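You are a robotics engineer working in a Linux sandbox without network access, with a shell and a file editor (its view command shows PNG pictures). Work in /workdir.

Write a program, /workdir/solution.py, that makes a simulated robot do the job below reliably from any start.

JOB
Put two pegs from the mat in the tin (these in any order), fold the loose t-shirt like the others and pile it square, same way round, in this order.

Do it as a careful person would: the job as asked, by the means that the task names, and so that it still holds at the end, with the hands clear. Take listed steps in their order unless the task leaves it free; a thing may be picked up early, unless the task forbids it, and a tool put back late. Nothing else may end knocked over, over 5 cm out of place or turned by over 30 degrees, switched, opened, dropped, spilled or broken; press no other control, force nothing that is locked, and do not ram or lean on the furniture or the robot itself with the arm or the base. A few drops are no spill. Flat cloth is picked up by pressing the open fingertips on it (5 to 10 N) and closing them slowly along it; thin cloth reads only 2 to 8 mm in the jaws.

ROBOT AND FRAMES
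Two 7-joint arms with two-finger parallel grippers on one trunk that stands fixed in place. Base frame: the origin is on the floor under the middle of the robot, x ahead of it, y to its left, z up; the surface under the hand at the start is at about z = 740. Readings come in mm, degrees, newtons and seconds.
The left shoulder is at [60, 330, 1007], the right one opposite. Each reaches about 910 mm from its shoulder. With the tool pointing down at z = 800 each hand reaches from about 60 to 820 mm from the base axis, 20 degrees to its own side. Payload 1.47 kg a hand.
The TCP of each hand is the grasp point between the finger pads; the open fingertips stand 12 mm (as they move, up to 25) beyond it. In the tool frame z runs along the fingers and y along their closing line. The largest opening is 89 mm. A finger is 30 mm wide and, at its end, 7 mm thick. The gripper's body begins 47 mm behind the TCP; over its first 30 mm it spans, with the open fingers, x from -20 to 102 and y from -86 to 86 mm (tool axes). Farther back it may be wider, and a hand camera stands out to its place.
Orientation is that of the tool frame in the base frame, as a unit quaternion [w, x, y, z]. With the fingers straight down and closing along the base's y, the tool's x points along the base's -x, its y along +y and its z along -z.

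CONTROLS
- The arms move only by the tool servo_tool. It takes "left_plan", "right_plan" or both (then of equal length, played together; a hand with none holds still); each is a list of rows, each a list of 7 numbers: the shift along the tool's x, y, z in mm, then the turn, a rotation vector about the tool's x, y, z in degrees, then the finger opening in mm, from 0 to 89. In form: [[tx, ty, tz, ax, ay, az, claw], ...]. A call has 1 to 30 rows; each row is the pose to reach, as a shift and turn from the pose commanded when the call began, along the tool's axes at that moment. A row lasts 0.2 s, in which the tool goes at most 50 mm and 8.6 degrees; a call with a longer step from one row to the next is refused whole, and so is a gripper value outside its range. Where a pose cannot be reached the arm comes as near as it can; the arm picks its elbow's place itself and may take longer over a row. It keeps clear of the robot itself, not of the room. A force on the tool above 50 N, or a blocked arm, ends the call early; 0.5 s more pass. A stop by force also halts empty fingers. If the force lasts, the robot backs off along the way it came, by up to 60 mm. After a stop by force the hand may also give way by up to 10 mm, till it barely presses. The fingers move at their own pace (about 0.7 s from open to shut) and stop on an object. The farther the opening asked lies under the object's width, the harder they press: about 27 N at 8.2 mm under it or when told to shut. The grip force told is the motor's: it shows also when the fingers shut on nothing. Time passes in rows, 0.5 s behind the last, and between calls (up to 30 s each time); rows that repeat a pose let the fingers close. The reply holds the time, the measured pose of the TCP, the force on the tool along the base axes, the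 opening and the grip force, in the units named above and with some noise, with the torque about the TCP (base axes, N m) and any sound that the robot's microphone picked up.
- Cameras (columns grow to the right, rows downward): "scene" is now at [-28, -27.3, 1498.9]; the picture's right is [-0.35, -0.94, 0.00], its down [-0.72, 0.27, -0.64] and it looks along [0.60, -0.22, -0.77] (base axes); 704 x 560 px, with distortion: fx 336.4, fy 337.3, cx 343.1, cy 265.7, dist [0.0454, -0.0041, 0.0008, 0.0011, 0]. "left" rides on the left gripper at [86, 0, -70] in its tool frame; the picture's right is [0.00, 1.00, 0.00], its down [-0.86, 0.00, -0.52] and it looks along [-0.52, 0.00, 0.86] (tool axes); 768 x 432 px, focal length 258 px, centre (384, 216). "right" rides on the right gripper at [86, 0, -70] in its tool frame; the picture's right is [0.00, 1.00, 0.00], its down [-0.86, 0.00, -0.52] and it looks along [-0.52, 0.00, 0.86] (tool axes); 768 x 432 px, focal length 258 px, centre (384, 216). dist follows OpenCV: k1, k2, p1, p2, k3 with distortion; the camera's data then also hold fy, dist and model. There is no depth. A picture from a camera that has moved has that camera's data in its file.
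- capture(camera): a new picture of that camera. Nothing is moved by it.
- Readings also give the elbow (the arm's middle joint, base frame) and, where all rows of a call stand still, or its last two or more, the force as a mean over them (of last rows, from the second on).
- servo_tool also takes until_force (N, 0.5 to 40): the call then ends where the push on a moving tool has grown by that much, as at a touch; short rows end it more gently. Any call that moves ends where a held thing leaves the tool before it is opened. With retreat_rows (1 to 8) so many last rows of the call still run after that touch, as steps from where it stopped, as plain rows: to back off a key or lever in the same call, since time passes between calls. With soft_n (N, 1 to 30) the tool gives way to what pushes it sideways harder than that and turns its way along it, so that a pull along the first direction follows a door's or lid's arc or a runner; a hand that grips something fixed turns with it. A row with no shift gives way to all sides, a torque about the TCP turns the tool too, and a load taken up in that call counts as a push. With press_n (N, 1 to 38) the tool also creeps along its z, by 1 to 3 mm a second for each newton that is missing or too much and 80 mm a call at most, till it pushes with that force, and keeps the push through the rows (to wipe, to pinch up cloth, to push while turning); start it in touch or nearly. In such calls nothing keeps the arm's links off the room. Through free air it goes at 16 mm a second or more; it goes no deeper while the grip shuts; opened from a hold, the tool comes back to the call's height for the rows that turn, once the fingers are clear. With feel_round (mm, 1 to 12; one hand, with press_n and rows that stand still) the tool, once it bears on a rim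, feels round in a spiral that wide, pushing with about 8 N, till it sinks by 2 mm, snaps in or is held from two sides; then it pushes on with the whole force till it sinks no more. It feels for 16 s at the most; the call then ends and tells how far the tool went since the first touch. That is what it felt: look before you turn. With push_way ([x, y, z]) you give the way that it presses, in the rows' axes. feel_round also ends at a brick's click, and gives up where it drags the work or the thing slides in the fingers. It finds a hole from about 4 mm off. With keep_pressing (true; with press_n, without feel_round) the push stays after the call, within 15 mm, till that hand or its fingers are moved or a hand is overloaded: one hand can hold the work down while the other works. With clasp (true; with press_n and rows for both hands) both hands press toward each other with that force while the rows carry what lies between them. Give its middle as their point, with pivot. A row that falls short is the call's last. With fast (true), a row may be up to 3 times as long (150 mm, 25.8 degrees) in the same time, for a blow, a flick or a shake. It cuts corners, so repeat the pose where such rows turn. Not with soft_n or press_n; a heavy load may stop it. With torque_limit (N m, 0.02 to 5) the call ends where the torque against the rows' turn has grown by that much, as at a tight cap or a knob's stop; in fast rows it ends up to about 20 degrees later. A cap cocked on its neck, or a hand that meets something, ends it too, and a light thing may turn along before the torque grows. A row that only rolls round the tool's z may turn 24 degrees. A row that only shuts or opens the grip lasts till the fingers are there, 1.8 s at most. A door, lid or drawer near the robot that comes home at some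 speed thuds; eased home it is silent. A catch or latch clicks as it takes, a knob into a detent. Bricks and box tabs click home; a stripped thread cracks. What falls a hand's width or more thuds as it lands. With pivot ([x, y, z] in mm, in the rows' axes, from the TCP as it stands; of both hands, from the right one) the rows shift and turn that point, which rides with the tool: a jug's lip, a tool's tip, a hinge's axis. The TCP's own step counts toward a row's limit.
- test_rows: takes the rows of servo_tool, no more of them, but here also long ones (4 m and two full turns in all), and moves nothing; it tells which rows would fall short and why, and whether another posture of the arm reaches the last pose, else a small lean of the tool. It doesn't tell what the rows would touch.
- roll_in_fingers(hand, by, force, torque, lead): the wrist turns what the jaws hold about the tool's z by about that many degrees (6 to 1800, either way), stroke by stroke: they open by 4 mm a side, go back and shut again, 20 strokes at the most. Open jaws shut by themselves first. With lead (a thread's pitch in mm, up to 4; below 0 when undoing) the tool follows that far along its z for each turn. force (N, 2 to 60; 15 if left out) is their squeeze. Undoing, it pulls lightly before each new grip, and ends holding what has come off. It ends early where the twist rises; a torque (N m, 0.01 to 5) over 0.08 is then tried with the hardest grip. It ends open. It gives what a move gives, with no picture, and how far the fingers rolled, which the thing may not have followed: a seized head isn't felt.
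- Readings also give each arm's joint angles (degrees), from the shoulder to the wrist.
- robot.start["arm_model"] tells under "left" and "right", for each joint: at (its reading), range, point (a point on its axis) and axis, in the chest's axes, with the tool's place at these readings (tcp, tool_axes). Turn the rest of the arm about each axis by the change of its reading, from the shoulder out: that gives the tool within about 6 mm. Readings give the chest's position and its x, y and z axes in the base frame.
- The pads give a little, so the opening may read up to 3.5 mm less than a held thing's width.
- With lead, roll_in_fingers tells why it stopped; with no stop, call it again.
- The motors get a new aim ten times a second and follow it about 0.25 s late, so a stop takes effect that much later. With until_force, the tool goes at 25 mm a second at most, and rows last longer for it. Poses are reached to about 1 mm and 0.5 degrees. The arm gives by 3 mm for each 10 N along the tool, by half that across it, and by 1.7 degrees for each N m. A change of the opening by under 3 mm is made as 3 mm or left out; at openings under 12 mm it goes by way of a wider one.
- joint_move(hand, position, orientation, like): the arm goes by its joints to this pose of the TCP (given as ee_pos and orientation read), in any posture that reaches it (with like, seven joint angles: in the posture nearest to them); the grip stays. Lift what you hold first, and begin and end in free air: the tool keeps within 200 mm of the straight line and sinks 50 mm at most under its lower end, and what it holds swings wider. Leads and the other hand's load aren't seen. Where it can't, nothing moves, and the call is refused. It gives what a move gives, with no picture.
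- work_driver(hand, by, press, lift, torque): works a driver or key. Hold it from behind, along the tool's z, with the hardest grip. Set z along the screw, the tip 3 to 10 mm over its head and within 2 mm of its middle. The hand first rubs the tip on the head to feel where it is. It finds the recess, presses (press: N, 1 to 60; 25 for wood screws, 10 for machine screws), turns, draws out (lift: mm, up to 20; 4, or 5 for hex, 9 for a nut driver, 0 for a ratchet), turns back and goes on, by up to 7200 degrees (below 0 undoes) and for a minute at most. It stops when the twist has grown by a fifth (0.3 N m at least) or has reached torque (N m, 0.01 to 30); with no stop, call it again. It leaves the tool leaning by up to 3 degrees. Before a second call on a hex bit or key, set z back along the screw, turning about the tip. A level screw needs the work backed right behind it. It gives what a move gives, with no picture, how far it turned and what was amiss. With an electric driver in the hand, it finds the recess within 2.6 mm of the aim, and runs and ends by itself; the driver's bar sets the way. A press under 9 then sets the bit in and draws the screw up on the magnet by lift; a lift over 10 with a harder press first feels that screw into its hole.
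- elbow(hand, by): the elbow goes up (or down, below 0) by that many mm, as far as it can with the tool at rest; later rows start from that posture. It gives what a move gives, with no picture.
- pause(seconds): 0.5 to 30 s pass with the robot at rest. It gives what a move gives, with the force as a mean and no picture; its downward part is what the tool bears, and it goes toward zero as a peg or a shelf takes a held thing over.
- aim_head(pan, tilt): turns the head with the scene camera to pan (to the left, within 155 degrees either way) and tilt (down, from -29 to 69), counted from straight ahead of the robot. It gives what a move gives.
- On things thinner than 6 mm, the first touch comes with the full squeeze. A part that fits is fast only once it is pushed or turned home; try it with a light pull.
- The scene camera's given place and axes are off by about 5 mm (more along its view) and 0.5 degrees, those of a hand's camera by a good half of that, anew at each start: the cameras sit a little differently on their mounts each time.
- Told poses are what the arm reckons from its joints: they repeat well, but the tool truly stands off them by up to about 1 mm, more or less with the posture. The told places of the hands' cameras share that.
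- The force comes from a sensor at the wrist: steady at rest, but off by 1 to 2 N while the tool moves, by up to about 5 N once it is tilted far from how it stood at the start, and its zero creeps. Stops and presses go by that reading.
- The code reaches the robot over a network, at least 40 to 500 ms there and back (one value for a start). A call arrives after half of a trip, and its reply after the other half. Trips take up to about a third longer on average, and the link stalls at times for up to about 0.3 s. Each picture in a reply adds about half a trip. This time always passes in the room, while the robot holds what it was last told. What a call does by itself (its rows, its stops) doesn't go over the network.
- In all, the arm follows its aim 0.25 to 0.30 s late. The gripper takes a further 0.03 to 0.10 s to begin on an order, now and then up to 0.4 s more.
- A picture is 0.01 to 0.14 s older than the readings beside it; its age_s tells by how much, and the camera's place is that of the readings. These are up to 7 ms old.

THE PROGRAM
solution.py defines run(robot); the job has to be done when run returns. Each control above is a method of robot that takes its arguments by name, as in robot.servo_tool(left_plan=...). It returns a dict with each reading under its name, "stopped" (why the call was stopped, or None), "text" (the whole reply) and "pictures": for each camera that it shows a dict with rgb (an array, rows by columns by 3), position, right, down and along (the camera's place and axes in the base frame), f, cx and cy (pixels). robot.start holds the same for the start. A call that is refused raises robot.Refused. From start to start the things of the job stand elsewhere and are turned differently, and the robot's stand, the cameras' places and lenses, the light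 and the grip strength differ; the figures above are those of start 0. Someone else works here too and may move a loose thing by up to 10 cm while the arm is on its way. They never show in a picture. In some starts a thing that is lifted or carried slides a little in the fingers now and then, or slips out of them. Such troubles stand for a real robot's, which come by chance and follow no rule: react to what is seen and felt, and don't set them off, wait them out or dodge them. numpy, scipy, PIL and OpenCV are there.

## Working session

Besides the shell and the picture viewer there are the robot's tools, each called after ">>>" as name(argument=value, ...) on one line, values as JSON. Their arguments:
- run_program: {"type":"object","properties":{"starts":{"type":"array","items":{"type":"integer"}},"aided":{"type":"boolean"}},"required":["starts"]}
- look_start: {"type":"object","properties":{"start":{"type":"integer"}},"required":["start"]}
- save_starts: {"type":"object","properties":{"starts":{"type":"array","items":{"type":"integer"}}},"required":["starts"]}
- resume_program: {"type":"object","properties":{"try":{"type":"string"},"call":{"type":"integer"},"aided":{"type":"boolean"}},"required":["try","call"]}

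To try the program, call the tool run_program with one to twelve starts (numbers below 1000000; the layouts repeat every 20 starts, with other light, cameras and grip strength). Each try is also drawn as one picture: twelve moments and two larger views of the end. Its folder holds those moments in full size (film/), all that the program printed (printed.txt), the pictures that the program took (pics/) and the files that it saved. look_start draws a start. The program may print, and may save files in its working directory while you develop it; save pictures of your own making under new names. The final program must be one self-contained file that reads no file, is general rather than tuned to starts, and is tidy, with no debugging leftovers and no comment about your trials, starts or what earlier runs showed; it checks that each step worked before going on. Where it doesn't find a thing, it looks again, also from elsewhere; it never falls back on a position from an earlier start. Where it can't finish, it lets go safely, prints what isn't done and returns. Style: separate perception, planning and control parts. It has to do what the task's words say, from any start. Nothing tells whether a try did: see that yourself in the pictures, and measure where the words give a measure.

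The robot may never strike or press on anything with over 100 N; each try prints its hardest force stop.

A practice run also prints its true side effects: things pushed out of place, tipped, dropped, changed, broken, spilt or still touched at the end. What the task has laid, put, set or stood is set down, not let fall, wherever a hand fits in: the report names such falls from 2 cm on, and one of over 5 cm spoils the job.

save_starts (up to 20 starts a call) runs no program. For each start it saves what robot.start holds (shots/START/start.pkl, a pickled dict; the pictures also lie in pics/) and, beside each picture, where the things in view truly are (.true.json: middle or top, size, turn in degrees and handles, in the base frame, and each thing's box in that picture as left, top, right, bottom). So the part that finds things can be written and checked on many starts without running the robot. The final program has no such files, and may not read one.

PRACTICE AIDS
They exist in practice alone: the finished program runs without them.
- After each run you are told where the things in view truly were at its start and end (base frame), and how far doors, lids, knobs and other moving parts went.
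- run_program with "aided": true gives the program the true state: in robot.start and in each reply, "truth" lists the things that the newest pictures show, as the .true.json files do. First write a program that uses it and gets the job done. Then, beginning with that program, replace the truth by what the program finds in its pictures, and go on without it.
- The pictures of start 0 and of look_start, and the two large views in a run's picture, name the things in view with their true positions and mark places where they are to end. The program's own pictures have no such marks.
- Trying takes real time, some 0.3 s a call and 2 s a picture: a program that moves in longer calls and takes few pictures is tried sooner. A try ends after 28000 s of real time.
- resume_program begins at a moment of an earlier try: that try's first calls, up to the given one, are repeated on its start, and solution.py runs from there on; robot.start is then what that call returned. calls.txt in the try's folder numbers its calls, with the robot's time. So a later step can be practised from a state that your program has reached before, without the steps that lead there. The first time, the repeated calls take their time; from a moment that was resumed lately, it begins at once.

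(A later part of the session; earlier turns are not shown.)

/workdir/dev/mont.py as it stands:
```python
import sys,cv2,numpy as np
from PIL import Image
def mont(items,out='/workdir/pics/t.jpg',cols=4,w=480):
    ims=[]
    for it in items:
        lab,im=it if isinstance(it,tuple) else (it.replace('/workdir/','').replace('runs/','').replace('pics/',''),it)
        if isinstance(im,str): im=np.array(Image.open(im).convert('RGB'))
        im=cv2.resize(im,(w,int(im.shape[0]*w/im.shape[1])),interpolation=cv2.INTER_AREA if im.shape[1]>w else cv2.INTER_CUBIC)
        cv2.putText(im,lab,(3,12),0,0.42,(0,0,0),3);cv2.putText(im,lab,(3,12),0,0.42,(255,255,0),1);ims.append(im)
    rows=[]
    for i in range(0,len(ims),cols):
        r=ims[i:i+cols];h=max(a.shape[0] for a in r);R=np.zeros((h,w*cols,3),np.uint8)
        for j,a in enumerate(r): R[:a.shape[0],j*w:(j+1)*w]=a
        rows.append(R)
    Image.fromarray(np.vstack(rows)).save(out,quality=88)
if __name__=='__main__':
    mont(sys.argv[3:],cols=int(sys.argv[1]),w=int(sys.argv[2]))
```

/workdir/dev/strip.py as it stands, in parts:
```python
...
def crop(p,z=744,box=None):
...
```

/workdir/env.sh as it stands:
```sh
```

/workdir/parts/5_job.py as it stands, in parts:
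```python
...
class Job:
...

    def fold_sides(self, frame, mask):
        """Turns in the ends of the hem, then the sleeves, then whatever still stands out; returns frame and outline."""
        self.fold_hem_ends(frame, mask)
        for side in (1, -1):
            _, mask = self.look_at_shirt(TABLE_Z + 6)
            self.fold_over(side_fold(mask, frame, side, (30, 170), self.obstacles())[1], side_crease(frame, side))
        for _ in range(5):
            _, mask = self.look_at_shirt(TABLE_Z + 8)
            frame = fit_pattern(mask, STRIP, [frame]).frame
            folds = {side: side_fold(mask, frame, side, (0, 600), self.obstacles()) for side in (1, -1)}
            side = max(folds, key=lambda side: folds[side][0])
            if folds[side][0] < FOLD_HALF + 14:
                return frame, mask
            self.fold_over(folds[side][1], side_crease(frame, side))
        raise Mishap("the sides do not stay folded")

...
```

>>> run_program(starts=[20,21,22,23,24,25,26,27,28,29,30,31], aided=true)

```text
start 20: the program ran to its end; ended at 173 s after 106 calls; force stops 6, the hardest at 57 N; side effects: te pile was pushed out of place; picture: runs/016_start20/film.png
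truly, at the start (base frame, mm): peg middle [510.0, -32.0, 756.0], turned -74.0 degrees; tin top [620.0, -28.0, 752.0], turned -88.0 degrees; peg middle [450.0, -34.0, 756.0], turned -99.0 degrees; green t-shirt middle [524.0, -365.0, 775.0], its own corners (two of the hem, then the upper outer ends) [[444.0, -360.0, 742.0], [519.0, -342.0, 741.0], [541.0, -463.0, 741.0], [463.0, -292.0, 743.0]], the middle of its top edge [615.0, -418.0, 741.0], 17% lying open; mat middle [550.0, -31.0, 744.0], turned -88.0 degrees; tin middle [620.0, -28.0, 768.0], turned -88.0 degrees; folded green t-shirt middle [546.0, -732.0, 779.0], turned -78.0 degrees; folded green t-shirt middle [557.0, -720.0, 758.0], turned -81.0 degrees; cream linen board middle [551.0, -729.0, 744.0], turned -80.0 degrees
truly, at the end (base frame, mm): peg middle [633.0, -29.0, 760.0], turned -88.0 degrees; tin top [620.0, -28.0, 752.0], turned -88.0 degrees; peg middle [595.0, -31.0, 760.0], turned -87.0 degrees; green t-shirt middle [524.0, -365.0, 775.0], its own corners (two of the hem, then the upper outer ends) [[444.0, -360.0, 742.0], [519.0, -342.0, 741.0], [541.0, -463.0, 741.0], [463.0, -292.0, 743.0]], the middle of its top edge [615.0, -418.0, 741.0], 17% lying open; folded green t-shirt middle [553.0, -748.0, 779.0], turned -72.0 degrees; cream linen board middle [563.0, -737.0, 744.0], turned -77.0 degrees; folded green t-shirt middle [493.0, -722.0, 758.0], turned -75.0 degrees; napkin middle [824.0, -815.0, 759.0], its own corners [[815.0, -798.0, 741.0], [761.0, -888.0, 747.0], [861.0, -955.0, 743.0], [903.0, -736.0, 741.0]], 35% lying open; mat middle [550.0, -31.0, 744.0], turned -88.0 degrees; tin middle [620.0, -28.0, 768.0], turned -88.0 degrees
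^^^^^^^^^^^^^^^^^^^^^^^^^^^^^^^^^^^^^^^^^^^^^^^^^^^^^^^^^^
  File "/workdir/dev/core.py", line 696, in move
    raise Mishap(stopped or "a pose was out of reach")
core.Mishap: a pose was out of reach

start 21: the program ran to its end; ended at 325 s after 159 calls; force stops 0; side effects: te tee is still touched; picture: runs/016_start21/film.png
truly, at the start (base frame, mm): peg middle [388.0, 16.0, 756.0], turned -123.0 degrees; tin top [546.0, -48.0, 752.0], turned -112.0 degrees; peg middle [444.0, -7.0, 756.0], turned -98.0 degrees; green t-shirt middle [524.0, -365.0, 775.0], its own corners (two of the hem, then the upper outer ends) [[444.0, -360.0, 742.0], [519.0, -342.0, 741.0], [541.0, -463.0, 741.0], [463.0, -292.0, 743.0]], the middle of its top edge [615.0, -418.0, 741.0], 17% lying open; mat middle [481.0, -22.0, 744.0], turned -112.0 degrees; tin middle [546.0, -48.0, 768.0], turned -112.0 degrees
truly, at the end (base frame, mm): peg middle [553.0, -47.0, 760.0], turned -116.0 degrees; tin top [541.0, -45.0, 752.0], turned -111.0 degrees; peg middle [517.0, -28.0, 760.0], turned -111.0 degrees; green t-shirt middle [477.0, -384.0, 1030.0], its own corners (two of the hem, then the upper outer ends) [[502.0, -164.0, 1014.0], [463.0, -142.0, 942.0], [448.0, -477.0, 821.0], [516.0, -453.0, 995.0]], the middle of its top edge [459.0, -545.0, 1020.0], 13% lying open; tin middle [541.0, -45.0, 768.0], turned -111.0 degrees; mat middle [481.0, -22.0, 744.0], turned -112.0 degrees
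~~~~~~~~~^^^^^^^^^^^^^^^^^^^^
  File "/workdir/dev/spy.py", line 26, in servo_tool
    if time.time()-s.t0>s.limit: raise TimeoutError
                                 ^^^^^^^^^^^^^^^^^^
TimeoutError

start 22: the program ran to its end; ended at 329 s after 161 calls; force stops 0; side effects: te tee is still touched; picture: runs/016_start22/film.png
truly, at the start (base frame, mm): peg middle [456.0, -111.0, 756.0], turned -98.0 degrees; tin top [626.0, -103.0, 752.0], turned -87.0 degrees; peg middle [516.0, -109.0, 756.0], turned -73.0 degrees; green t-shirt middle [524.0, -365.0, 775.0], its own corners (two of the hem, then the upper outer ends) [[444.0, -360.0, 742.0], [519.0, -342.0, 741.0], [541.0, -463.0, 741.0], [463.0, -292.0, 743.0]], the middle of its top edge [615.0, -418.0, 741.0], 17% lying open; mat middle [556.0, -107.0, 744.0], turned -87.0 degrees; tin middle [626.0, -103.0, 768.0], turned -87.0 degrees
truly, at the end (base frame, mm): peg middle [641.0, -98.0, 760.0], turned -86.0 degrees; tin top [626.0, -104.0, 752.0], turned -87.0 degrees; peg middle [603.0, -102.0, 760.0], turned -86.0 degrees; green t-shirt middle [501.0, -391.0, 746.0], its own corners (two of the hem, then the upper outer ends) [[751.0, -276.0, 757.0], [727.0, -486.0, 741.0], [374.0, -611.0, 757.0], [365.0, -317.0, 769.0]], the middle of its top edge [284.0, -364.0, 742.0], 75% lying open; mat middle [556.0, -107.0, 744.0], turned -87.0 degrees; tin middle [626.0, -104.0, 768.0], turned -87.0 degrees
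~~~~~~~~~^^^^^^^^^^^^^^^^^^^^
  File "/workdir/dev/spy.py", line 26, in servo_tool
    if time.time()-s.t0>s.limit: raise TimeoutError
                                 ^^^^^^^^^^^^^^^^^^
TimeoutError

start 23: the program ran to its end; ended at 300 s after 134 calls; force stops 1, the hardest at 50 N; side effects: te board was pushed out of place; te board is still touched; picture: runs/016_start23/film.png
truly, at the start (base frame, mm): peg middle [483.0, 3.0, 756.0], turned -83.0 degrees; tin top [592.0, -11.0, 752.0], turned -97.0 degrees; peg middle [424.0, 11.0, 756.0], turned -108.0 degrees; green t-shirt middle [524.0, -365.0, 775.0], its own corners (two of the hem, then the upper outer ends) [[444.0, -360.0, 742.0], [519.0, -342.0, 741.0], [541.0, -463.0, 741.0], [463.0, -292.0, 743.0]], the middle of its top edge [615.0, -418.0, 741.0], 17% lying open; tin middle [592.0, -11.0, 768.0], turned -97.0 degrees; mat middle [523.0, -2.0, 744.0], turned -97.0 degrees
truly, at the end (base frame, mm): peg middle [611.0, -11.0, 760.0], turned -98.0 degrees; tin top [592.0, -11.0, 752.0], turned -97.0 degrees; peg middle [573.0, -6.0, 760.0], turned -97.0 degrees; green t-shirt middle [750.0, -322.0, 753.0], its own corners (two of the hem, then the upper outer ends) [[841.0, -238.0, 757.0], [832.0, -351.0, 747.0], [796.0, -423.0, 754.0], [774.0, -334.0, 752.0]], the middle of its top edge [782.0, -324.0, 763.0], 28% lying open; folded green t-shirt middle [468.0, -499.0, 779.0], turned -83.0 degrees; cream linen board middle [473.0, -497.0, 744.0], turned -84.0 degrees; folded green t-shirt middle [480.0, -490.0, 758.0], turned -86.0 degrees; mat middle [523.0, -2.0, 744.0], turned -97.0 degrees; tin middle [592.0, -11.0, 768.0], turned -97.0 degrees
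 pose was out of reach")
core.Mishap: stopped in row 20 (right hand): the force on the tool passed its limit at 50 N (the readings are from after the stop); the commanded pose is now the measured one

start 24: the program ran to its end; ended at 261 s after 136 calls; force stops 0; side effects: te tee is still touched; picture: runs/016_start24/film.png
truly, at the start (base frame, mm): peg middle [388.0, -92.0, 756.0], turned -72.0 degrees; tin top [537.0, -11.0, 752.0], turned -61.0 degrees; peg middle [441.0, -64.0, 756.0], turned -47.0 degrees; green t-shirt middle [506.0, -385.0, 775.0], its own corners (two of the hem, then the upper outer ends) [[587.0, -390.0, 742.0], [511.0, -408.0, 741.0], [489.0, -287.0, 741.0], [567.0, -458.0, 743.0]], the middle of its top edge [415.0, -332.0, 741.0], 17% lying open; tin middle [537.0, -11.0, 768.0], turned -61.0 degrees; mat middle [476.0, -45.0, 744.0], turned -61.0 degrees
truly, at the end (base frame, mm): peg middle [553.0, -5.0, 760.0], turned -63.0 degrees; peg middle [518.0, -23.0, 760.0], turned -62.0 degrees; green t-shirt middle [406.0, -338.0, 747.0], its own corners (two of the hem, then the upper outer ends) [[313.0, -137.0, 741.0], [543.0, -344.0, 763.0], [352.0, -613.0, 770.0], [553.0, -165.0, 747.0]], the middle of its top edge [520.0, -429.0, 742.0], 55% lying open; mat middle [476.0, -45.0, 744.0], turned -61.0 degrees; tin middle [538.0, -11.0, 768.0], turned -61.0 degrees; folded green t-shirt middle [510.0, -734.0, 779.0], turned -82.0 degrees; folded green t-shirt middle [522.0, -723.0, 758.0], turned -85.0 degrees; cream linen board middle [515.0, -730.0, 744.0], turned -83.0 degrees
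~~~~~~~~~^^^^^^^^^^^^^^^^^^^^
  File "/workdir/dev/spy.py", line 26, in servo_tool
    if time.time()-s.t0>s.limit: raise TimeoutError
                                 ^^^^^^^^^^^^^^^^^^
TimeoutError

start 25: the program ran to its end; ended at 319 s after 165 calls; force stops 0; side effects: te tee is still touched; picture: runs/016_start25/film.png
truly, at the start (base frame, mm): peg middle [389.0, 30.0, 756.0], turned -106.0 degrees; tin top [558.0, 15.0, 752.0], turned -95.0 degrees; peg middle [449.0, 25.0, 756.0], turned -81.0 degrees; green t-shirt middle [524.0, -365.0, 775.0], its own corners (two of the hem, then the upper outer ends) [[444.0, -360.0, 742.0], [519.0, -342.0, 741.0], [541.0, -463.0, 741.0], [463.0, -292.0, 743.0]], the middle of its top edge [615.0, -418.0, 741.0], 17% lying open; mat middle [489.0, 21.0, 744.0], turned -95.0 degrees; tin middle [558.0, 15.0, 768.0], turned -95.0 degrees
truly, at the end (base frame, mm): peg middle [580.0, 16.0, 760.0], turned -95.0 degrees; tin top [559.0, 15.0, 752.0], turned -95.0 degrees; peg middle [541.0, 12.0, 760.0], turned -95.0 degrees; green t-shirt middle [537.0, -380.0, 745.0], its own corners (two of the hem, then the upper outer ends) [[740.0, -284.0, 762.0], [750.0, -488.0, 741.0], [411.0, -525.0, 744.0], [383.0, -148.0, 745.0]], the middle of its top edge [328.0, -429.0, 742.0], 83% lying open; mat middle [489.0, 21.0, 744.0], turned -95.0 degrees; tin middle [559.0, 15.0, 768.0], turned -95.0 degrees; napkin middle [824.0, -815.0, 759.0], its own corners [[815.0, -798.0, 741.0], [761.0, -888.0, 747.0], [861.0, -955.0, 743.0], [903.0, -736.0, 741.0]], 35% lying open; folded green t-shirt middle [503.0, -808.0, 758.0], turned -106.0 degrees; cream linen board middle [499.0, -804.0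, 744.0], turned -104.0 degrees; folded green t-shirt middle [493.0, -805.0, 779.0], turned -103.0 degrees
~~~~~~~~~^^^^^^^^^^^^^^^^^^^^
  File "/workdir/dev/spy.py", line 26, in servo_tool
    if time.time()-s.t0>s.limit: raise TimeoutError
                                 ^^^^^^^^^^^^^^^^^^
TimeoutError

start 26: the program ran to its end; ended at 295 s after 142 calls; force stops 0; side effects: te tee is still touched; picture: runs/016_start26/film.png
truly, at the start (base frame, mm): peg middle [497.0, -64.0, 756.0], turned -69.0 degrees; tin top [606.0, -51.0, 752.0], turned -83.0 degrees; peg middle [437.0, -71.0, 756.0], turned -94.0 degrees; green t-shirt middle [506.0, -385.0, 775.0], its own corners (two of the hem, then the upper outer ends) [[587.0, -389.0, 742.0], [511.0, -408.0, 741.0], [490.0, -287.0, 741.0], [567.0, -458.0, 743.0]], the middle of its top edge [415.0, -332.0, 741.0], 17% lying open; mat middle [537.0, -59.0, 744.0], turned -83.0 degrees; tin middle [606.0, -51.0, 768.0], turned -83.0 degrees
truly, at the end (base frame, mm): peg middle [622.0, -47.0, 760.0], turned -83.0 degrees; tin top [606.0, -51.0, 752.0], turned -83.0 degrees; peg middle [585.0, -51.0, 760.0], turned -82.0 degrees; green t-shirt middle [489.0, -347.0, 989.0], its own corners (two of the hem, then the upper outer ends) [[470.0, -260.0, 904.0], [482.0, -161.0, 1119.0], [506.0, -227.0, 772.0], [480.0, -555.0, 1140.0]], the middle of its top edge [515.0, -483.0, 872.0], 19% lying open; mat middle [537.0, -59.0, 744.0], turned -83.0 degrees; tin middle [606.0, -51.0, 768.0], turned -83.0 degrees
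~~~~~~~~~^^^^^^^^^^^^^^^^^^^^
  File "/workdir/dev/spy.py", line 26, in servo_tool
    if time.time()-s.t0>s.limit: raise TimeoutError
                                 ^^^^^^^^^^^^^^^^^^
TimeoutError

start 27: the program ran to its end; ended at 331 s after 176 calls; force stops 0; side effects: te board is still touched; te tee is still touched; picture: runs/016_start27/film.png
truly, at the start (base frame, mm): peg middle [492.0, 16.0, 756.0], turned -68.0 degrees; tin top [601.0, 32.0, 752.0], turned -82.0 degrees; peg middle [432.0, 8.0, 756.0], turned -93.0 degrees; green t-shirt middle [506.0, -385.0, 775.0], its own corners (two of the hem, then the upper outer ends) [[587.0, -390.0, 742.0], [511.0, -408.0, 741.0], [489.0, -287.0, 741.0], [567.0, -458.0, 743.0]], the middle of its top edge [415.0, -332.0, 741.0], 17% lying open; mat middle [531.0, 22.0, 744.0], turned -82.0 degrees; tin middle [601.0, 32.0, 768.0], turned -82.0 degrees; folded green t-shirt middle [492.0, -762.0, 779.0], turned -112.0 degrees; folded green t-shirt middle [502.0, -759.0, 758.0], turned -115.0 degrees; cream linen board middle [498.0, -762.0, 744.0], turned -113.0 degrees
truly, at the end (base frame, mm): peg middle [615.0, 34.0, 760.0], turned -82.0 degrees; tin top [601.0, 31.0, 752.0], turned -82.0 degrees; peg middle [577.0, 26.0, 760.0], turned -80.0 degrees; green t-shirt middle [560.0, -369.0, 745.0], its own corners (two of the hem, then the upper outer ends) [[741.0, -159.0, 742.0], [733.0, -495.0, 749.0], [450.0, -533.0, 748.0], [394.0, -140.0, 749.0]], the middle of its top edge [356.0, -421.0, 742.0], 84% lying open; folded green t-shirt middle [511.0, -761.0, 758.0], turned -117.0 degrees; folded green t-shirt middle [501.0, -766.0, 779.0], turned -114.0 degrees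; cream linen board middle [507.0, -765.0, 744.0], turned -115.0 degrees; mat middle [532.0, 21.0, 744.0], turned -82.0 degrees; tin middle [601.0, 31.0, 768.0], turned -82.0 degrees; napkin middle [823.0, -815.0, 759.0], its own corners [[815.0, -798.0, 741.0], [761.0, -888.0, 747.0], [861.0, -955.0, 743.0], [902.0, -737.0, 741.0]], 35% lying open
~~~~~~~~~^^^^^^^^^^^^^^^^^^^^
  File "/workdir/dev/spy.py", line 26, in servo_tool
    if time.time()-s.t0>s.limit: raise TimeoutError
                                 ^^^^^^^^^^^^^^^^^^
TimeoutError

start 28: the program ran to its end; ended at 296 s after 162 calls; force stops 0; side effects: te tee is still touched; picture: runs/016_start28/film.png
truly, at the start (base frame, mm): peg middle [490.0, 28.0, 756.0], turned -76.0 degrees; tin top [600.0, 28.0, 752.0], turned -90.0 degrees; peg middle [430.0, 29.0, 756.0], turned -101.0 degrees; green t-shirt middle [506.0, -385.0, 775.0], its own corners (two of the hem, then the upper outer ends) [[587.0, -390.0, 742.0], [511.0, -408.0, 741.0], [489.0, -287.0, 741.0], [567.0, -458.0, 743.0]], the middle of its top edge [415.0, -332.0, 741.0], 17% lying open; tin middle [600.0, 28.0, 768.0], turned -90.0 degrees; mat middle [530.0, 28.0, 744.0], turned -90.0 degrees
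truly, at the end (base frame, mm): peg middle [618.0, 34.0, 760.0], turned -90.0 degrees; tin top [600.0, 28.0, 752.0], turned -90.0 degrees; peg middle [580.0, 33.0, 760.0], turned -91.0 degrees; green t-shirt middle [421.0, -392.0, 747.0], its own corners (two of the hem, then the upper outer ends) [[583.0, -194.0, 741.0], [617.0, -474.0, 747.0], [345.0, -577.0, 764.0], [376.0, -176.0, 748.0]], the middle of its top edge [430.0, -451.0, 746.0], 63% lying open; tin middle [600.0, 28.0, 768.0], turned -90.0 degrees; mat middle [530.0, 28.0, 744.0], turned -90.0 degrees; folded green t-shirt middle [519.0, -798.0, 758.0], turned -110.0 degrees; cream linen board middle [515.0, -797.0, 744.0], turned -109.0 degrees; folded green t-shirt middle [509.0, -798.0, 779.0], turned -108.0 degrees; napkin middle [823.0, -815.0, 759.0], its own corners [[815.0, -798.0, 741.0], [761.0, -888.0, 747.0], [861.0, -955.0, 743.0], [902.0, -737.0, 741.0]], 35% lying open
~~~~~~~~~^^^^^^^^^^^^^^^^^^^^
  File "/workdir/dev/spy.py", line 26, in servo_tool
    if time.time()-s.t0>s.limit: raise TimeoutError
                                 ^^^^^^^^^^^^^^^^^^
TimeoutError

start 29: the program ran to its end; ended at 324 s after 162 calls; force stops 0; side effects: te tee is still touched; picture: runs/016_start29/film.png
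truly, at the start (base frame, mm): peg middle [482.0, -57.0, 756.0], turned -95.0 degrees; tin top [586.0, -92.0, 752.0], turned -109.0 degrees; peg middle [425.0, -37.0, 756.0], turned -120.0 degrees; green t-shirt middle [506.0, -385.0, 775.0], its own corners (two of the hem, then the upper outer ends) [[587.0, -389.0, 742.0], [511.0, -408.0, 741.0], [490.0, -287.0, 741.0], [567.0, -458.0, 743.0]], the middle of its top edge [415.0, -332.0, 741.0], 17% lying open; mat middle [520.0, -69.0, 744.0], turned -109.0 degrees; tin middle [586.0, -92.0, 768.0], turned -109.0 degrees; folded green t-shirt middle [488.0, -767.0, 779.0], turned -95.0 degrees; folded green t-shirt middle [497.0, -768.0, 758.0], turned -97.0 degrees; cream linen board middle [493.0, -765.0, 744.0], turned -96.0 degrees
truly, at the end (base frame, mm): peg middle [602.0, -99.0, 760.0], turned -109.0 degrees; tin top [586.0, -92.0, 752.0], turned -109.0 degrees; peg middle [566.0, -87.0, 760.0], turned -108.0 degrees; green t-shirt middle [454.0, -527.0, 818.0], its own corners (two of the hem, then the upper outer ends) [[419.0, -482.0, 742.0], [432.0, -384.0, 745.0], [465.0, -546.0, 754.0], [455.0, -484.0, 851.0]], the middle of its top edge [519.0, -581.0, 865.0], 19% lying open; mat middle [520.0, -69.0, 744.0], turned -109.0 degrees; tin middle [586.0, -92.0, 768.0], turned -109.0 degrees; folded green t-shirt middle [488.0, -767.0, 779.0], turned -95.0 degrees; folded green t-shirt middle [497.0, -768.0, 758.0], turned -97.0 degrees; cream linen board middle [493.0, -765.0, 744.0], turned -96.0 degrees
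~~~~~~~~~^^^^^^^^^^^^^^^^^^^^
  File "/workdir/dev/spy.py", line 26, in servo_tool
    if time.time()-s.t0>s.limit: raise TimeoutError
                                 ^^^^^^^^^^^^^^^^^^
TimeoutError

start 30: the program ran to its end; ended at 311 s after 163 calls; force stops 0; side effects: te tee is still touched; picture: runs/016_start30/film.png
truly, at the start (base frame, mm): peg middle [464.0, -16.0, 756.0], turned -71.0 degrees; tin top [574.0, -6.0, 752.0], turned -85.0 degrees; peg middle [405.0, -21.0, 756.0], turned -96.0 degrees; green t-shirt middle [524.0, -365.0, 775.0], its own corners (two of the hem, then the upper outer ends) [[444.0, -360.0, 742.0], [519.0, -342.0, 741.0], [541.0, -463.0, 741.0], [463.0, -292.0, 743.0]], the middle of its top edge [615.0, -418.0, 741.0], 17% lying open; mat middle [504.0, -12.0, 744.0], turned -85.0 degrees; tin middle [574.0, -6.0, 768.0], turned -85.0 degrees; folded green t-shirt middle [485.0, -769.0, 779.0], turned -76.0 degrees; folded green t-shirt middle [495.0, -756.0, 758.0], turned -78.0 degrees
truly, at the end (base frame, mm): peg middle [590.0, 0.0, 760.0], turned -86.0 degrees; tin top [574.0, -6.0, 752.0], turned -85.0 degrees; peg middle [552.0, -4.0, 760.0], turned -86.0 degrees; green t-shirt middle [431.0, -312.0, 1011.0], its own corners (two of the hem, then the upper outer ends) [[421.0, -360.0, 927.0], [362.0, -355.0, 761.0], [499.0, -402.0, 811.0], [425.0, -268.0, 1281.0]], the middle of its top edge [430.0, -254.0, 1036.0], 11% lying open; mat middle [504.0, -12.0, 744.0], turned -85.0 degrees; tin middle [574.0, -6.0, 768.0], turned -85.0 degrees
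~~~~~~~~~^^^^^^^^^^^^^^^^^^^^
  File "/workdir/dev/spy.py", line 26, in servo_tool
    if time.time()-s.t0>s.limit: raise TimeoutError
                                 ^^^^^^^^^^^^^^^^^^
TimeoutError

start 31: the program ran to its end; ended at 329 s after 168 calls; force stops 0; side effects: te tee is still touched; picture: runs/016_start31/film.png
truly, at the start (base frame, mm): peg middle [384.0, -70.0, 756.0], turned -103.0 degrees; tin top [554.0, -77.0, 752.0], turned -92.0 degrees; peg middle [444.0, -72.0, 756.0], turned -78.0 degrees; green t-shirt middle [524.0, -365.0, 775.0], its own corners (two of the hem, then the upper outer ends) [[444.0, -360.0, 742.0], [519.0, -342.0, 741.0], [541.0, -463.0, 741.0], [463.0, -292.0, 743.0]], the middle of its top edge [615.0, -418.0, 741.0], 17% lying open; mat middle [484.0, -74.0, 744.0], turned -92.0 degrees; tin middle [554.0, -77.0, 768.0], turned -92.0 degrees; folded green t-shirt middle [508.0, -796.0, 779.0], turned -71.0 degrees; folded green t-shirt middle [517.0, -783.0, 758.0], turned -74.0 degrees; cream linen board middle [512.0, -792.0, 744.0], turned -72.0 degrees
truly, at the end (base frame, mm): peg middle [569.0, -78.0, 760.0], turned -94.0 degrees; tin top [554.0, -77.0, 752.0], turned -92.0 degrees; peg middle [531.0, -80.0, 760.0], turned -93.0 degrees; green t-shirt middle [475.0, -380.0, 1005.0], its own corners (two of the hem, then the upper outer ends) [[464.0, -205.0, 775.0], [492.0, -538.0, 785.0], [517.0, -562.0, 1117.0], [484.0, -158.0, 1125.0]], the middle of its top edge [490.0, -389.0, 1004.0], 13% lying open; tin middle [554.0, -77.0, 768.0], turned -92.0 degrees; mat middle [484.0, -74.0, 744.0], turned -92.0 degrees; folded green t-shirt middle [508.0, -796.0, 779.0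], turned -71.0 degrees; folded green t-shirt middle [517.0, -783.0, 758.0], turned -74.0 degrees
~~~~~~~~~^^^^^^^^^^^^^^^^^^^^
  File "/workdir/dev/spy.py", line 26, in servo_tool
    if time.time()-s.t0>s.limit: raise TimeoutError
                                 ^^^^^^^^^^^^^^^^^^
TimeoutError
```

```bash
cd /workdir; for s in 20 21 22 23 24 25 26 27 28 29 30 31; do echo "== $s: $(grep -E 'PRINT|pic r.*(spread|fold_|pack)' runs/016_start$s/log.txt | sed -E 's/^\[[0-9]+\|([0-9]+)\.[0-9]\|c[0-9]+\] +pic r0*([0-9]+)_([a-z_]*).* ([0-9.]+) [0-9.]+$/\2\3@\1(\4)/; s/^\[.*PRINT Spreading the shirt again:/!/; s/spread/S/; s/fold_sides/F/' | cut -c1-50 | tr '\n' ' ')"; done
```

```text
== 20: 11S@58(0.17) ! stopped in row 3 (right hand): the force on the  12S@70(0.17) ! stopped in row 3 (right hand): the force on the  13S@83(0.17) ! the right hand caught no cloth 14S@101(0.17) ! stopped in row 3 (right hand): the force on the  15S@113(0.17) ! stopped in row 3 (right hand): the force on the  16S@125(0.17) ! the right hand caught no cloth 17S@141(0.17) ! stopped in row 3 (right hand): the force on the  18S@153(0.17) ! stopped in row 3 (right hand): the force on the  19S@165(0.17) ! a pose was out of reach 
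== 21: [69|38.7|c21] PRINT Trying a peg again: the peg is 12S@70(0.17) ! something slipped out of the fingers 19S@120(0.17) 26S@165(0.6) 33S@207(0.56) 40S@253(0.55) 47S@290(0.46) 
== 22: 10S@58(0.17) 17S@99(0.34) 24S@150(0.71) 31S@192(0.4) ! the hanging end did not come to lie on the table 36S@223(0.17) 43S@264(0.62) 46S@290(0.93) 49F@318(0.91) 
== 23: 10S@64(0.17) 17S@119(0.65) 21S@156(0.7) 24S@184(0.9) 25F@186(0.9) 27F@201(0.71) 29F@217(0.62) 31F@234(0.57) 33F@251(0.56) 36look_at_pack@275(0.28) 37look_at_pack@286(0.28) 
== 24: 10S@51(0.17) ! the hanging end did not come to lie on the table 15S@83(0.13) ! the hanging end did not come to lie on the table 20S@109(0.18) ! the hanging end did not come to lie on the table 25S@137(0.16) 32S@182(0.41) 39S@224(0.56) 
== 25: 10S@53(0.17) 17S@97(0.37) 24S@133(0.66) 31S@170(0.68) 35S@201(0.7) 38S@225(0.87) 42S@250(0.81) 46S@275(0.78) 49S@301(0.9) 
== 26: 10S@56(0.17) 17S@100(0.42) 24S@143(0.49) ! the left hand cannot get at the cloth 29S@176(0.17) 36S@218(0.55) 43S@266(0.5) 
== 27: 10S@50(0.17) 17S@88(0.52) 20S@110(0.93) 27S@145(0.61) 34S@183(0.6) 41S@220(0.7) 45S@253(0.71) 48S@277(0.86) 52S@302(0.74) 55S@323(0.85) 
== 28: 10S@50(0.17) 17S@88(0.4) 24S@123(0.49) 31S@161(0.51) 38S@201(0.64) 41S@223(0.9) 48S@259(0.67) 52S@288(0.64) 
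== 29: 10S@56(0.17) 17S@95(0.43) 24S@135(0.52) 31S@180(0.44) 38S@221(0.35) 45S@266(0.37) 52S@303(0.43) 
== 30: 10S@49(0.17) 17S@83(0.62) 24S@117(0.68) 28S@147(0.67) 31S@170(0.84) 38S@214(0.53) 45S@257(0.51) 52S@296(0.59) 
== 31: 10S@51(0.17) 17S@95(0.34) 24S@136(0.6) 31S@174(0.7) 35S@201(0.67) ! something slipped out of the fingers 39S@230(0.21) 46S@271(0.66) 53S@310(0.64) 
```

```bash
cd /workdir; . ./env.sh; cat dev/strip.py; python3 dev/strip.py 016 21,22,23,24,25,26 '^r.*(spread|fold_|pack)' 10 200
```

```text
"""python3 dev/strip.py run starts(comma) pattern cols w : top views of right-hand pictures"""
import sys,glob,re
from core import *
from geo import load
from mont import mont
def crop(p,z=744,box=None):
    if box is None:
        box=(80,390,170,490)
        if p['position'][1]<-600: c=to_cells(p['position'][:2]).astype(int);box=(max(c[1]-150,0),c[1]+110,c[0]-130,c[0]+130);z=800
    t=View(p,z).rgb
    if p.get('truth'):
        for c,l in zip(p['truth']['own_corners']+[p['truth']['neck']],['h','H','s','S','N']):
            u,v=to_cells(c[:2]).astype(int);cv2.circle(t,(int(u),int(v)),2,(255,0,255),-1);cv2.putText(t,l,(int(u)+3,int(v)-3),0,0.45,(255,255,255),1)
    return t[box[0]:box[1],box[2]:box[3]]
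if __name__=='__main__':
    run,starts,pat,cols,w=sys.argv[1:6];cols=int(cols);it=[];pad=len(sys.argv)>6
    for s in starts.split(','):
        fs=sorted((f for f in glob.glob(f'/workdir/runs/{run}_start{s}/[lrs][0-9]*.png') if re.search(pat,f.split('/')[-1])),key=lambda f:f.split('/')[-1][1:])
        row=[]
        for f in fs[:cols] if pad else fs:
            p=load(f);row.append((s+' '+f.split('/')[-1][:-4],crop(p) if 'dist' not in p else p['rgb'][40:385,130:620]))
        if pad: row+=[('',np.zeros((10,390,3),np.uint8))]*(cols-len(row))
        it+=row
    mont(it,cols=cols,w=int(w))
```

View /workdir/pics/t.jpg

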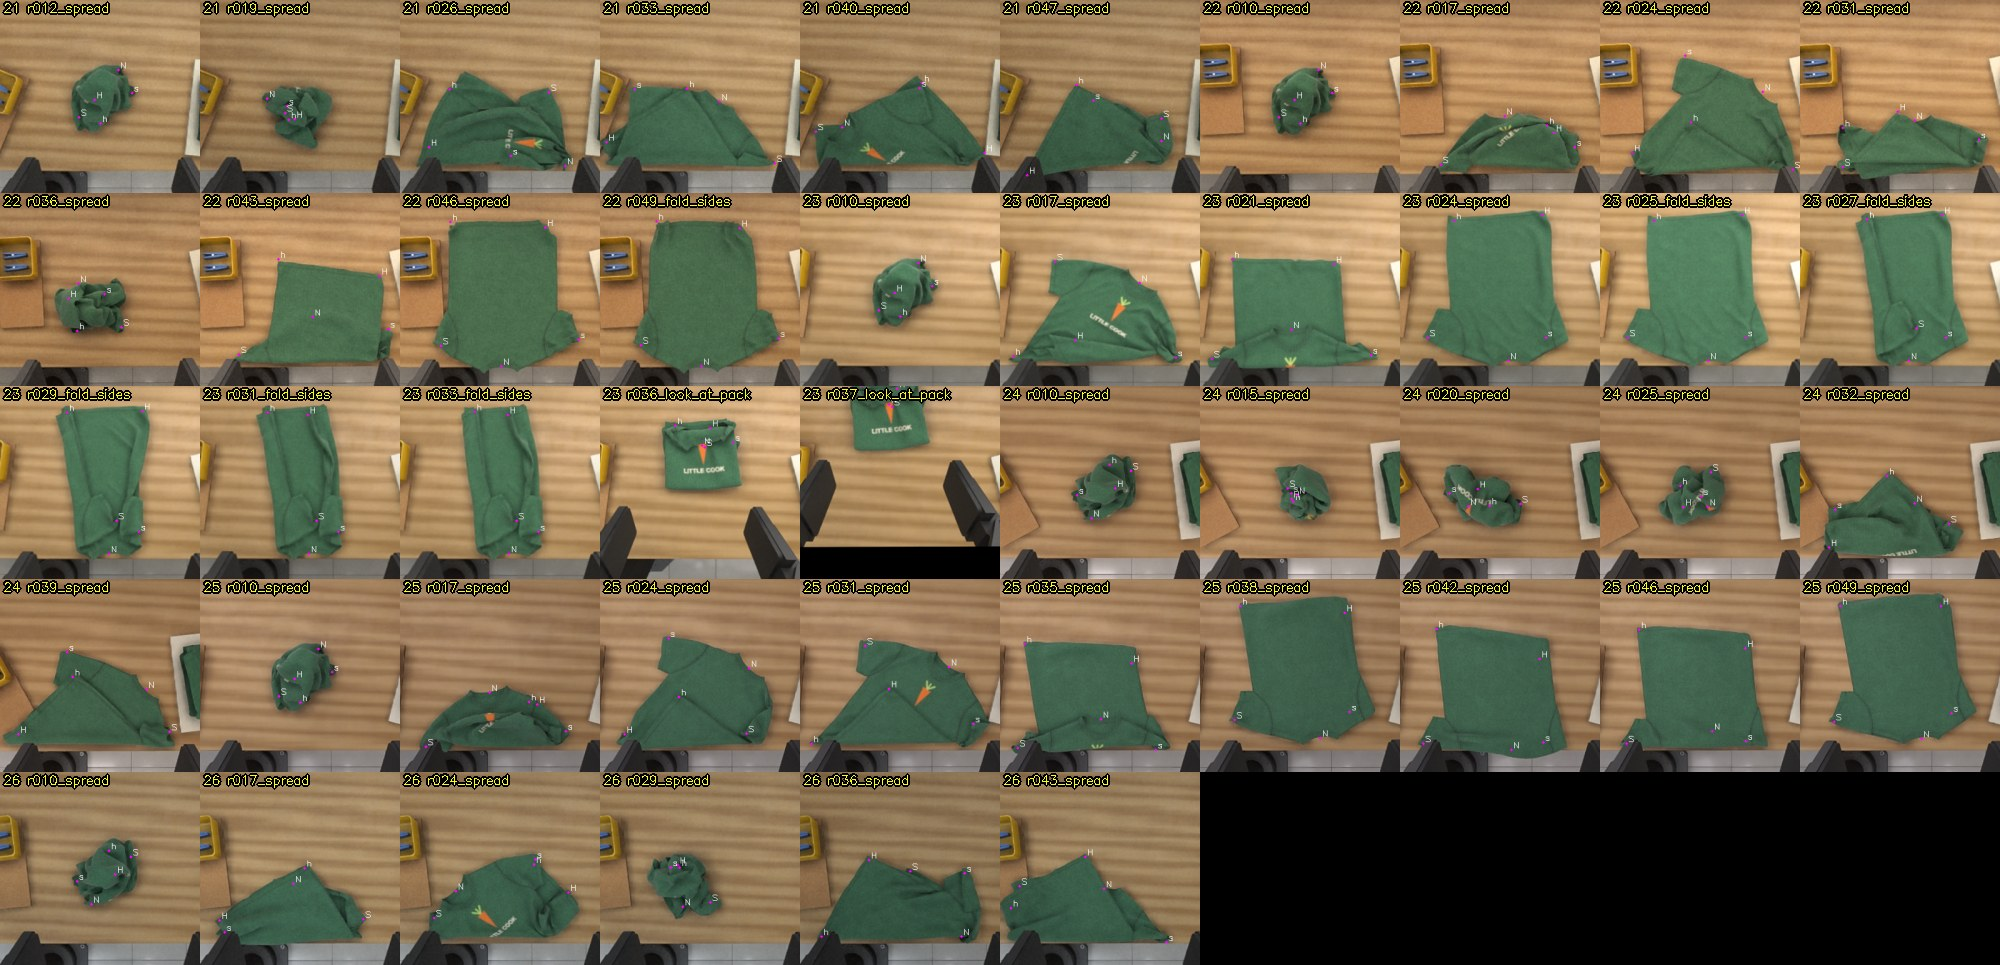

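```bash
cd /workdir; . ./env.sh; python3 dev/strip.py 016 27,28,29,30,31 '^r.*(spread|fold_|pack)' 10 200 pad
```

```text
(no output)
```

View /workdir/pics/t.jpg

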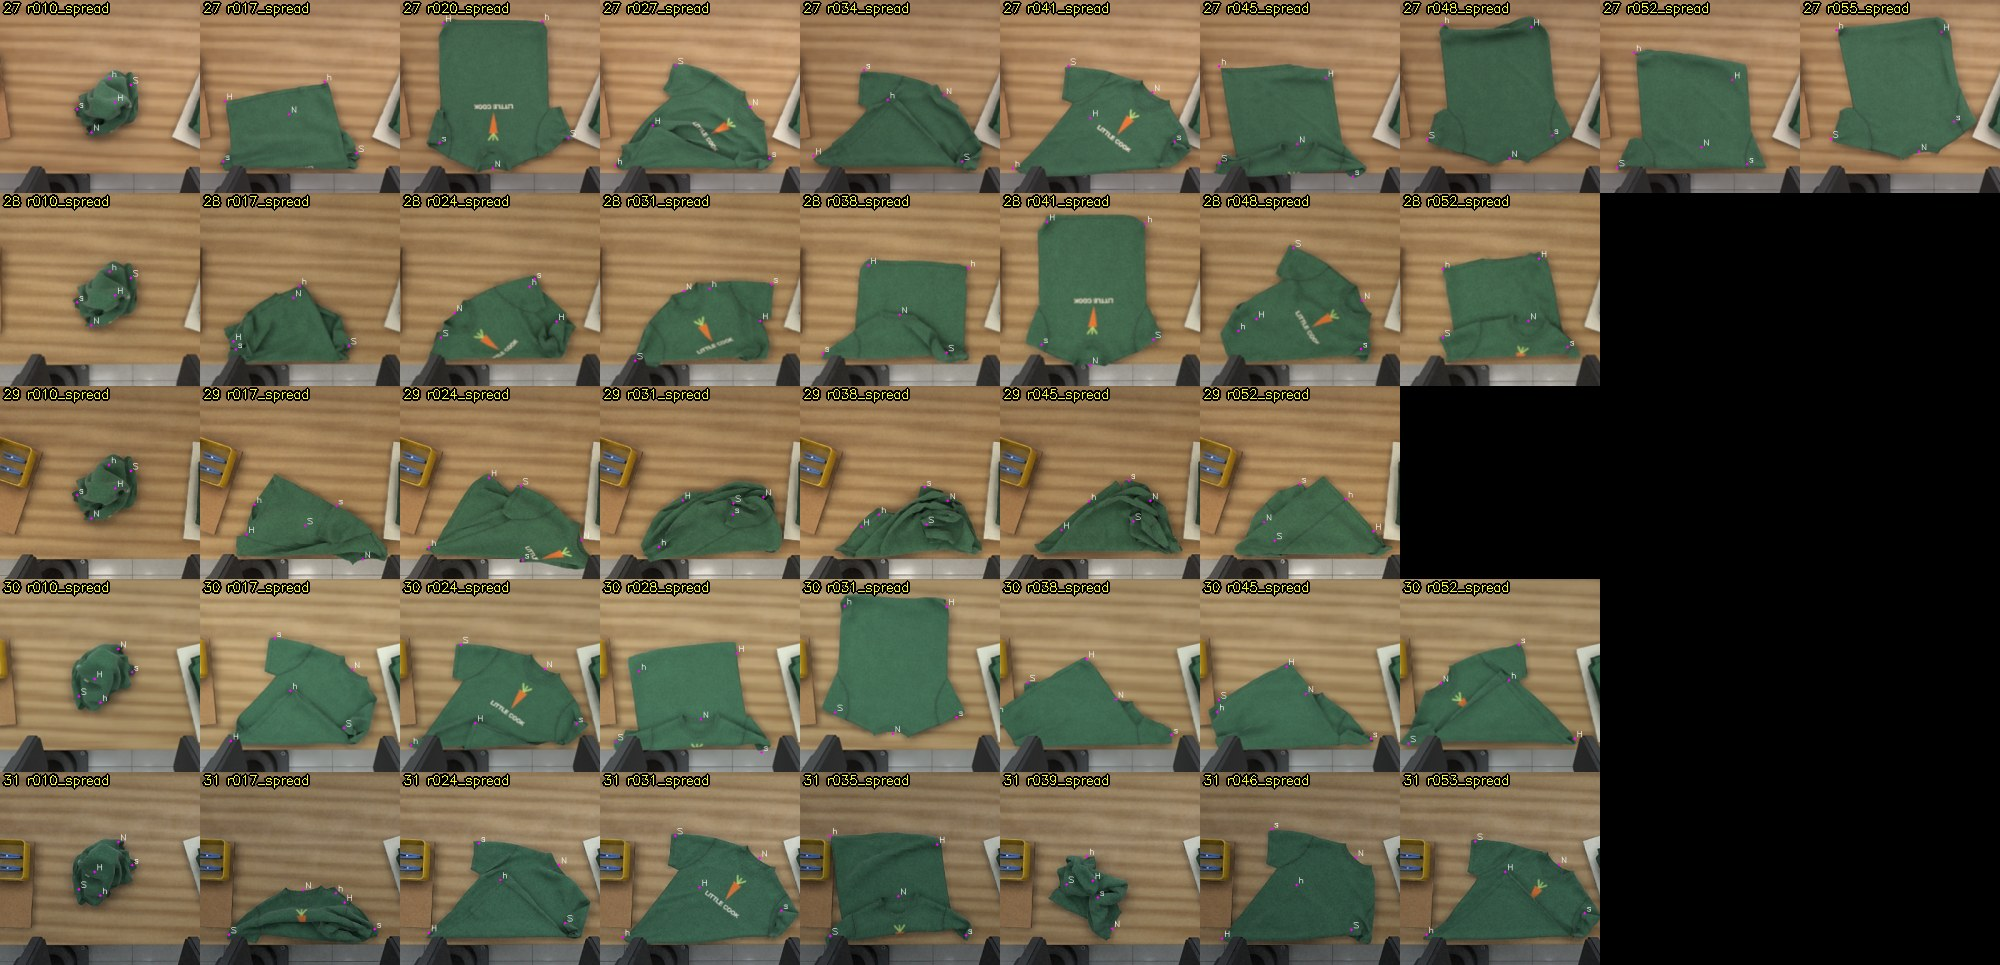

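```bash
cd /workdir; . ./env.sh; python3 dev/strip.py 008 8,9,10,11,12,13,14,15,16,17,18,19 '^r.*(spread)' 6 170 pad; python3 -c "
from PIL import Image
im=Image.open('pics/t.jpg');w,h=im.size
o=Image.new('RGB',(2*w,h//2));o.paste(im.crop((0,0,w,h//2)),(0,0));o.paste(im.crop((0,h//2,w,h)),(w,0));o.save('pics/u.jpg',quality=88)"; ls tmp/parts_v3 tmp/parts_007
```

```text
tmp/parts_007:
1_geometry.py
2_perception.py
3_planning.py
4_control.py
5_job.py

tmp/parts_v3:
1_geometry.py
2_perception.py
3_planning.py
4_control.py
5_job.py
```

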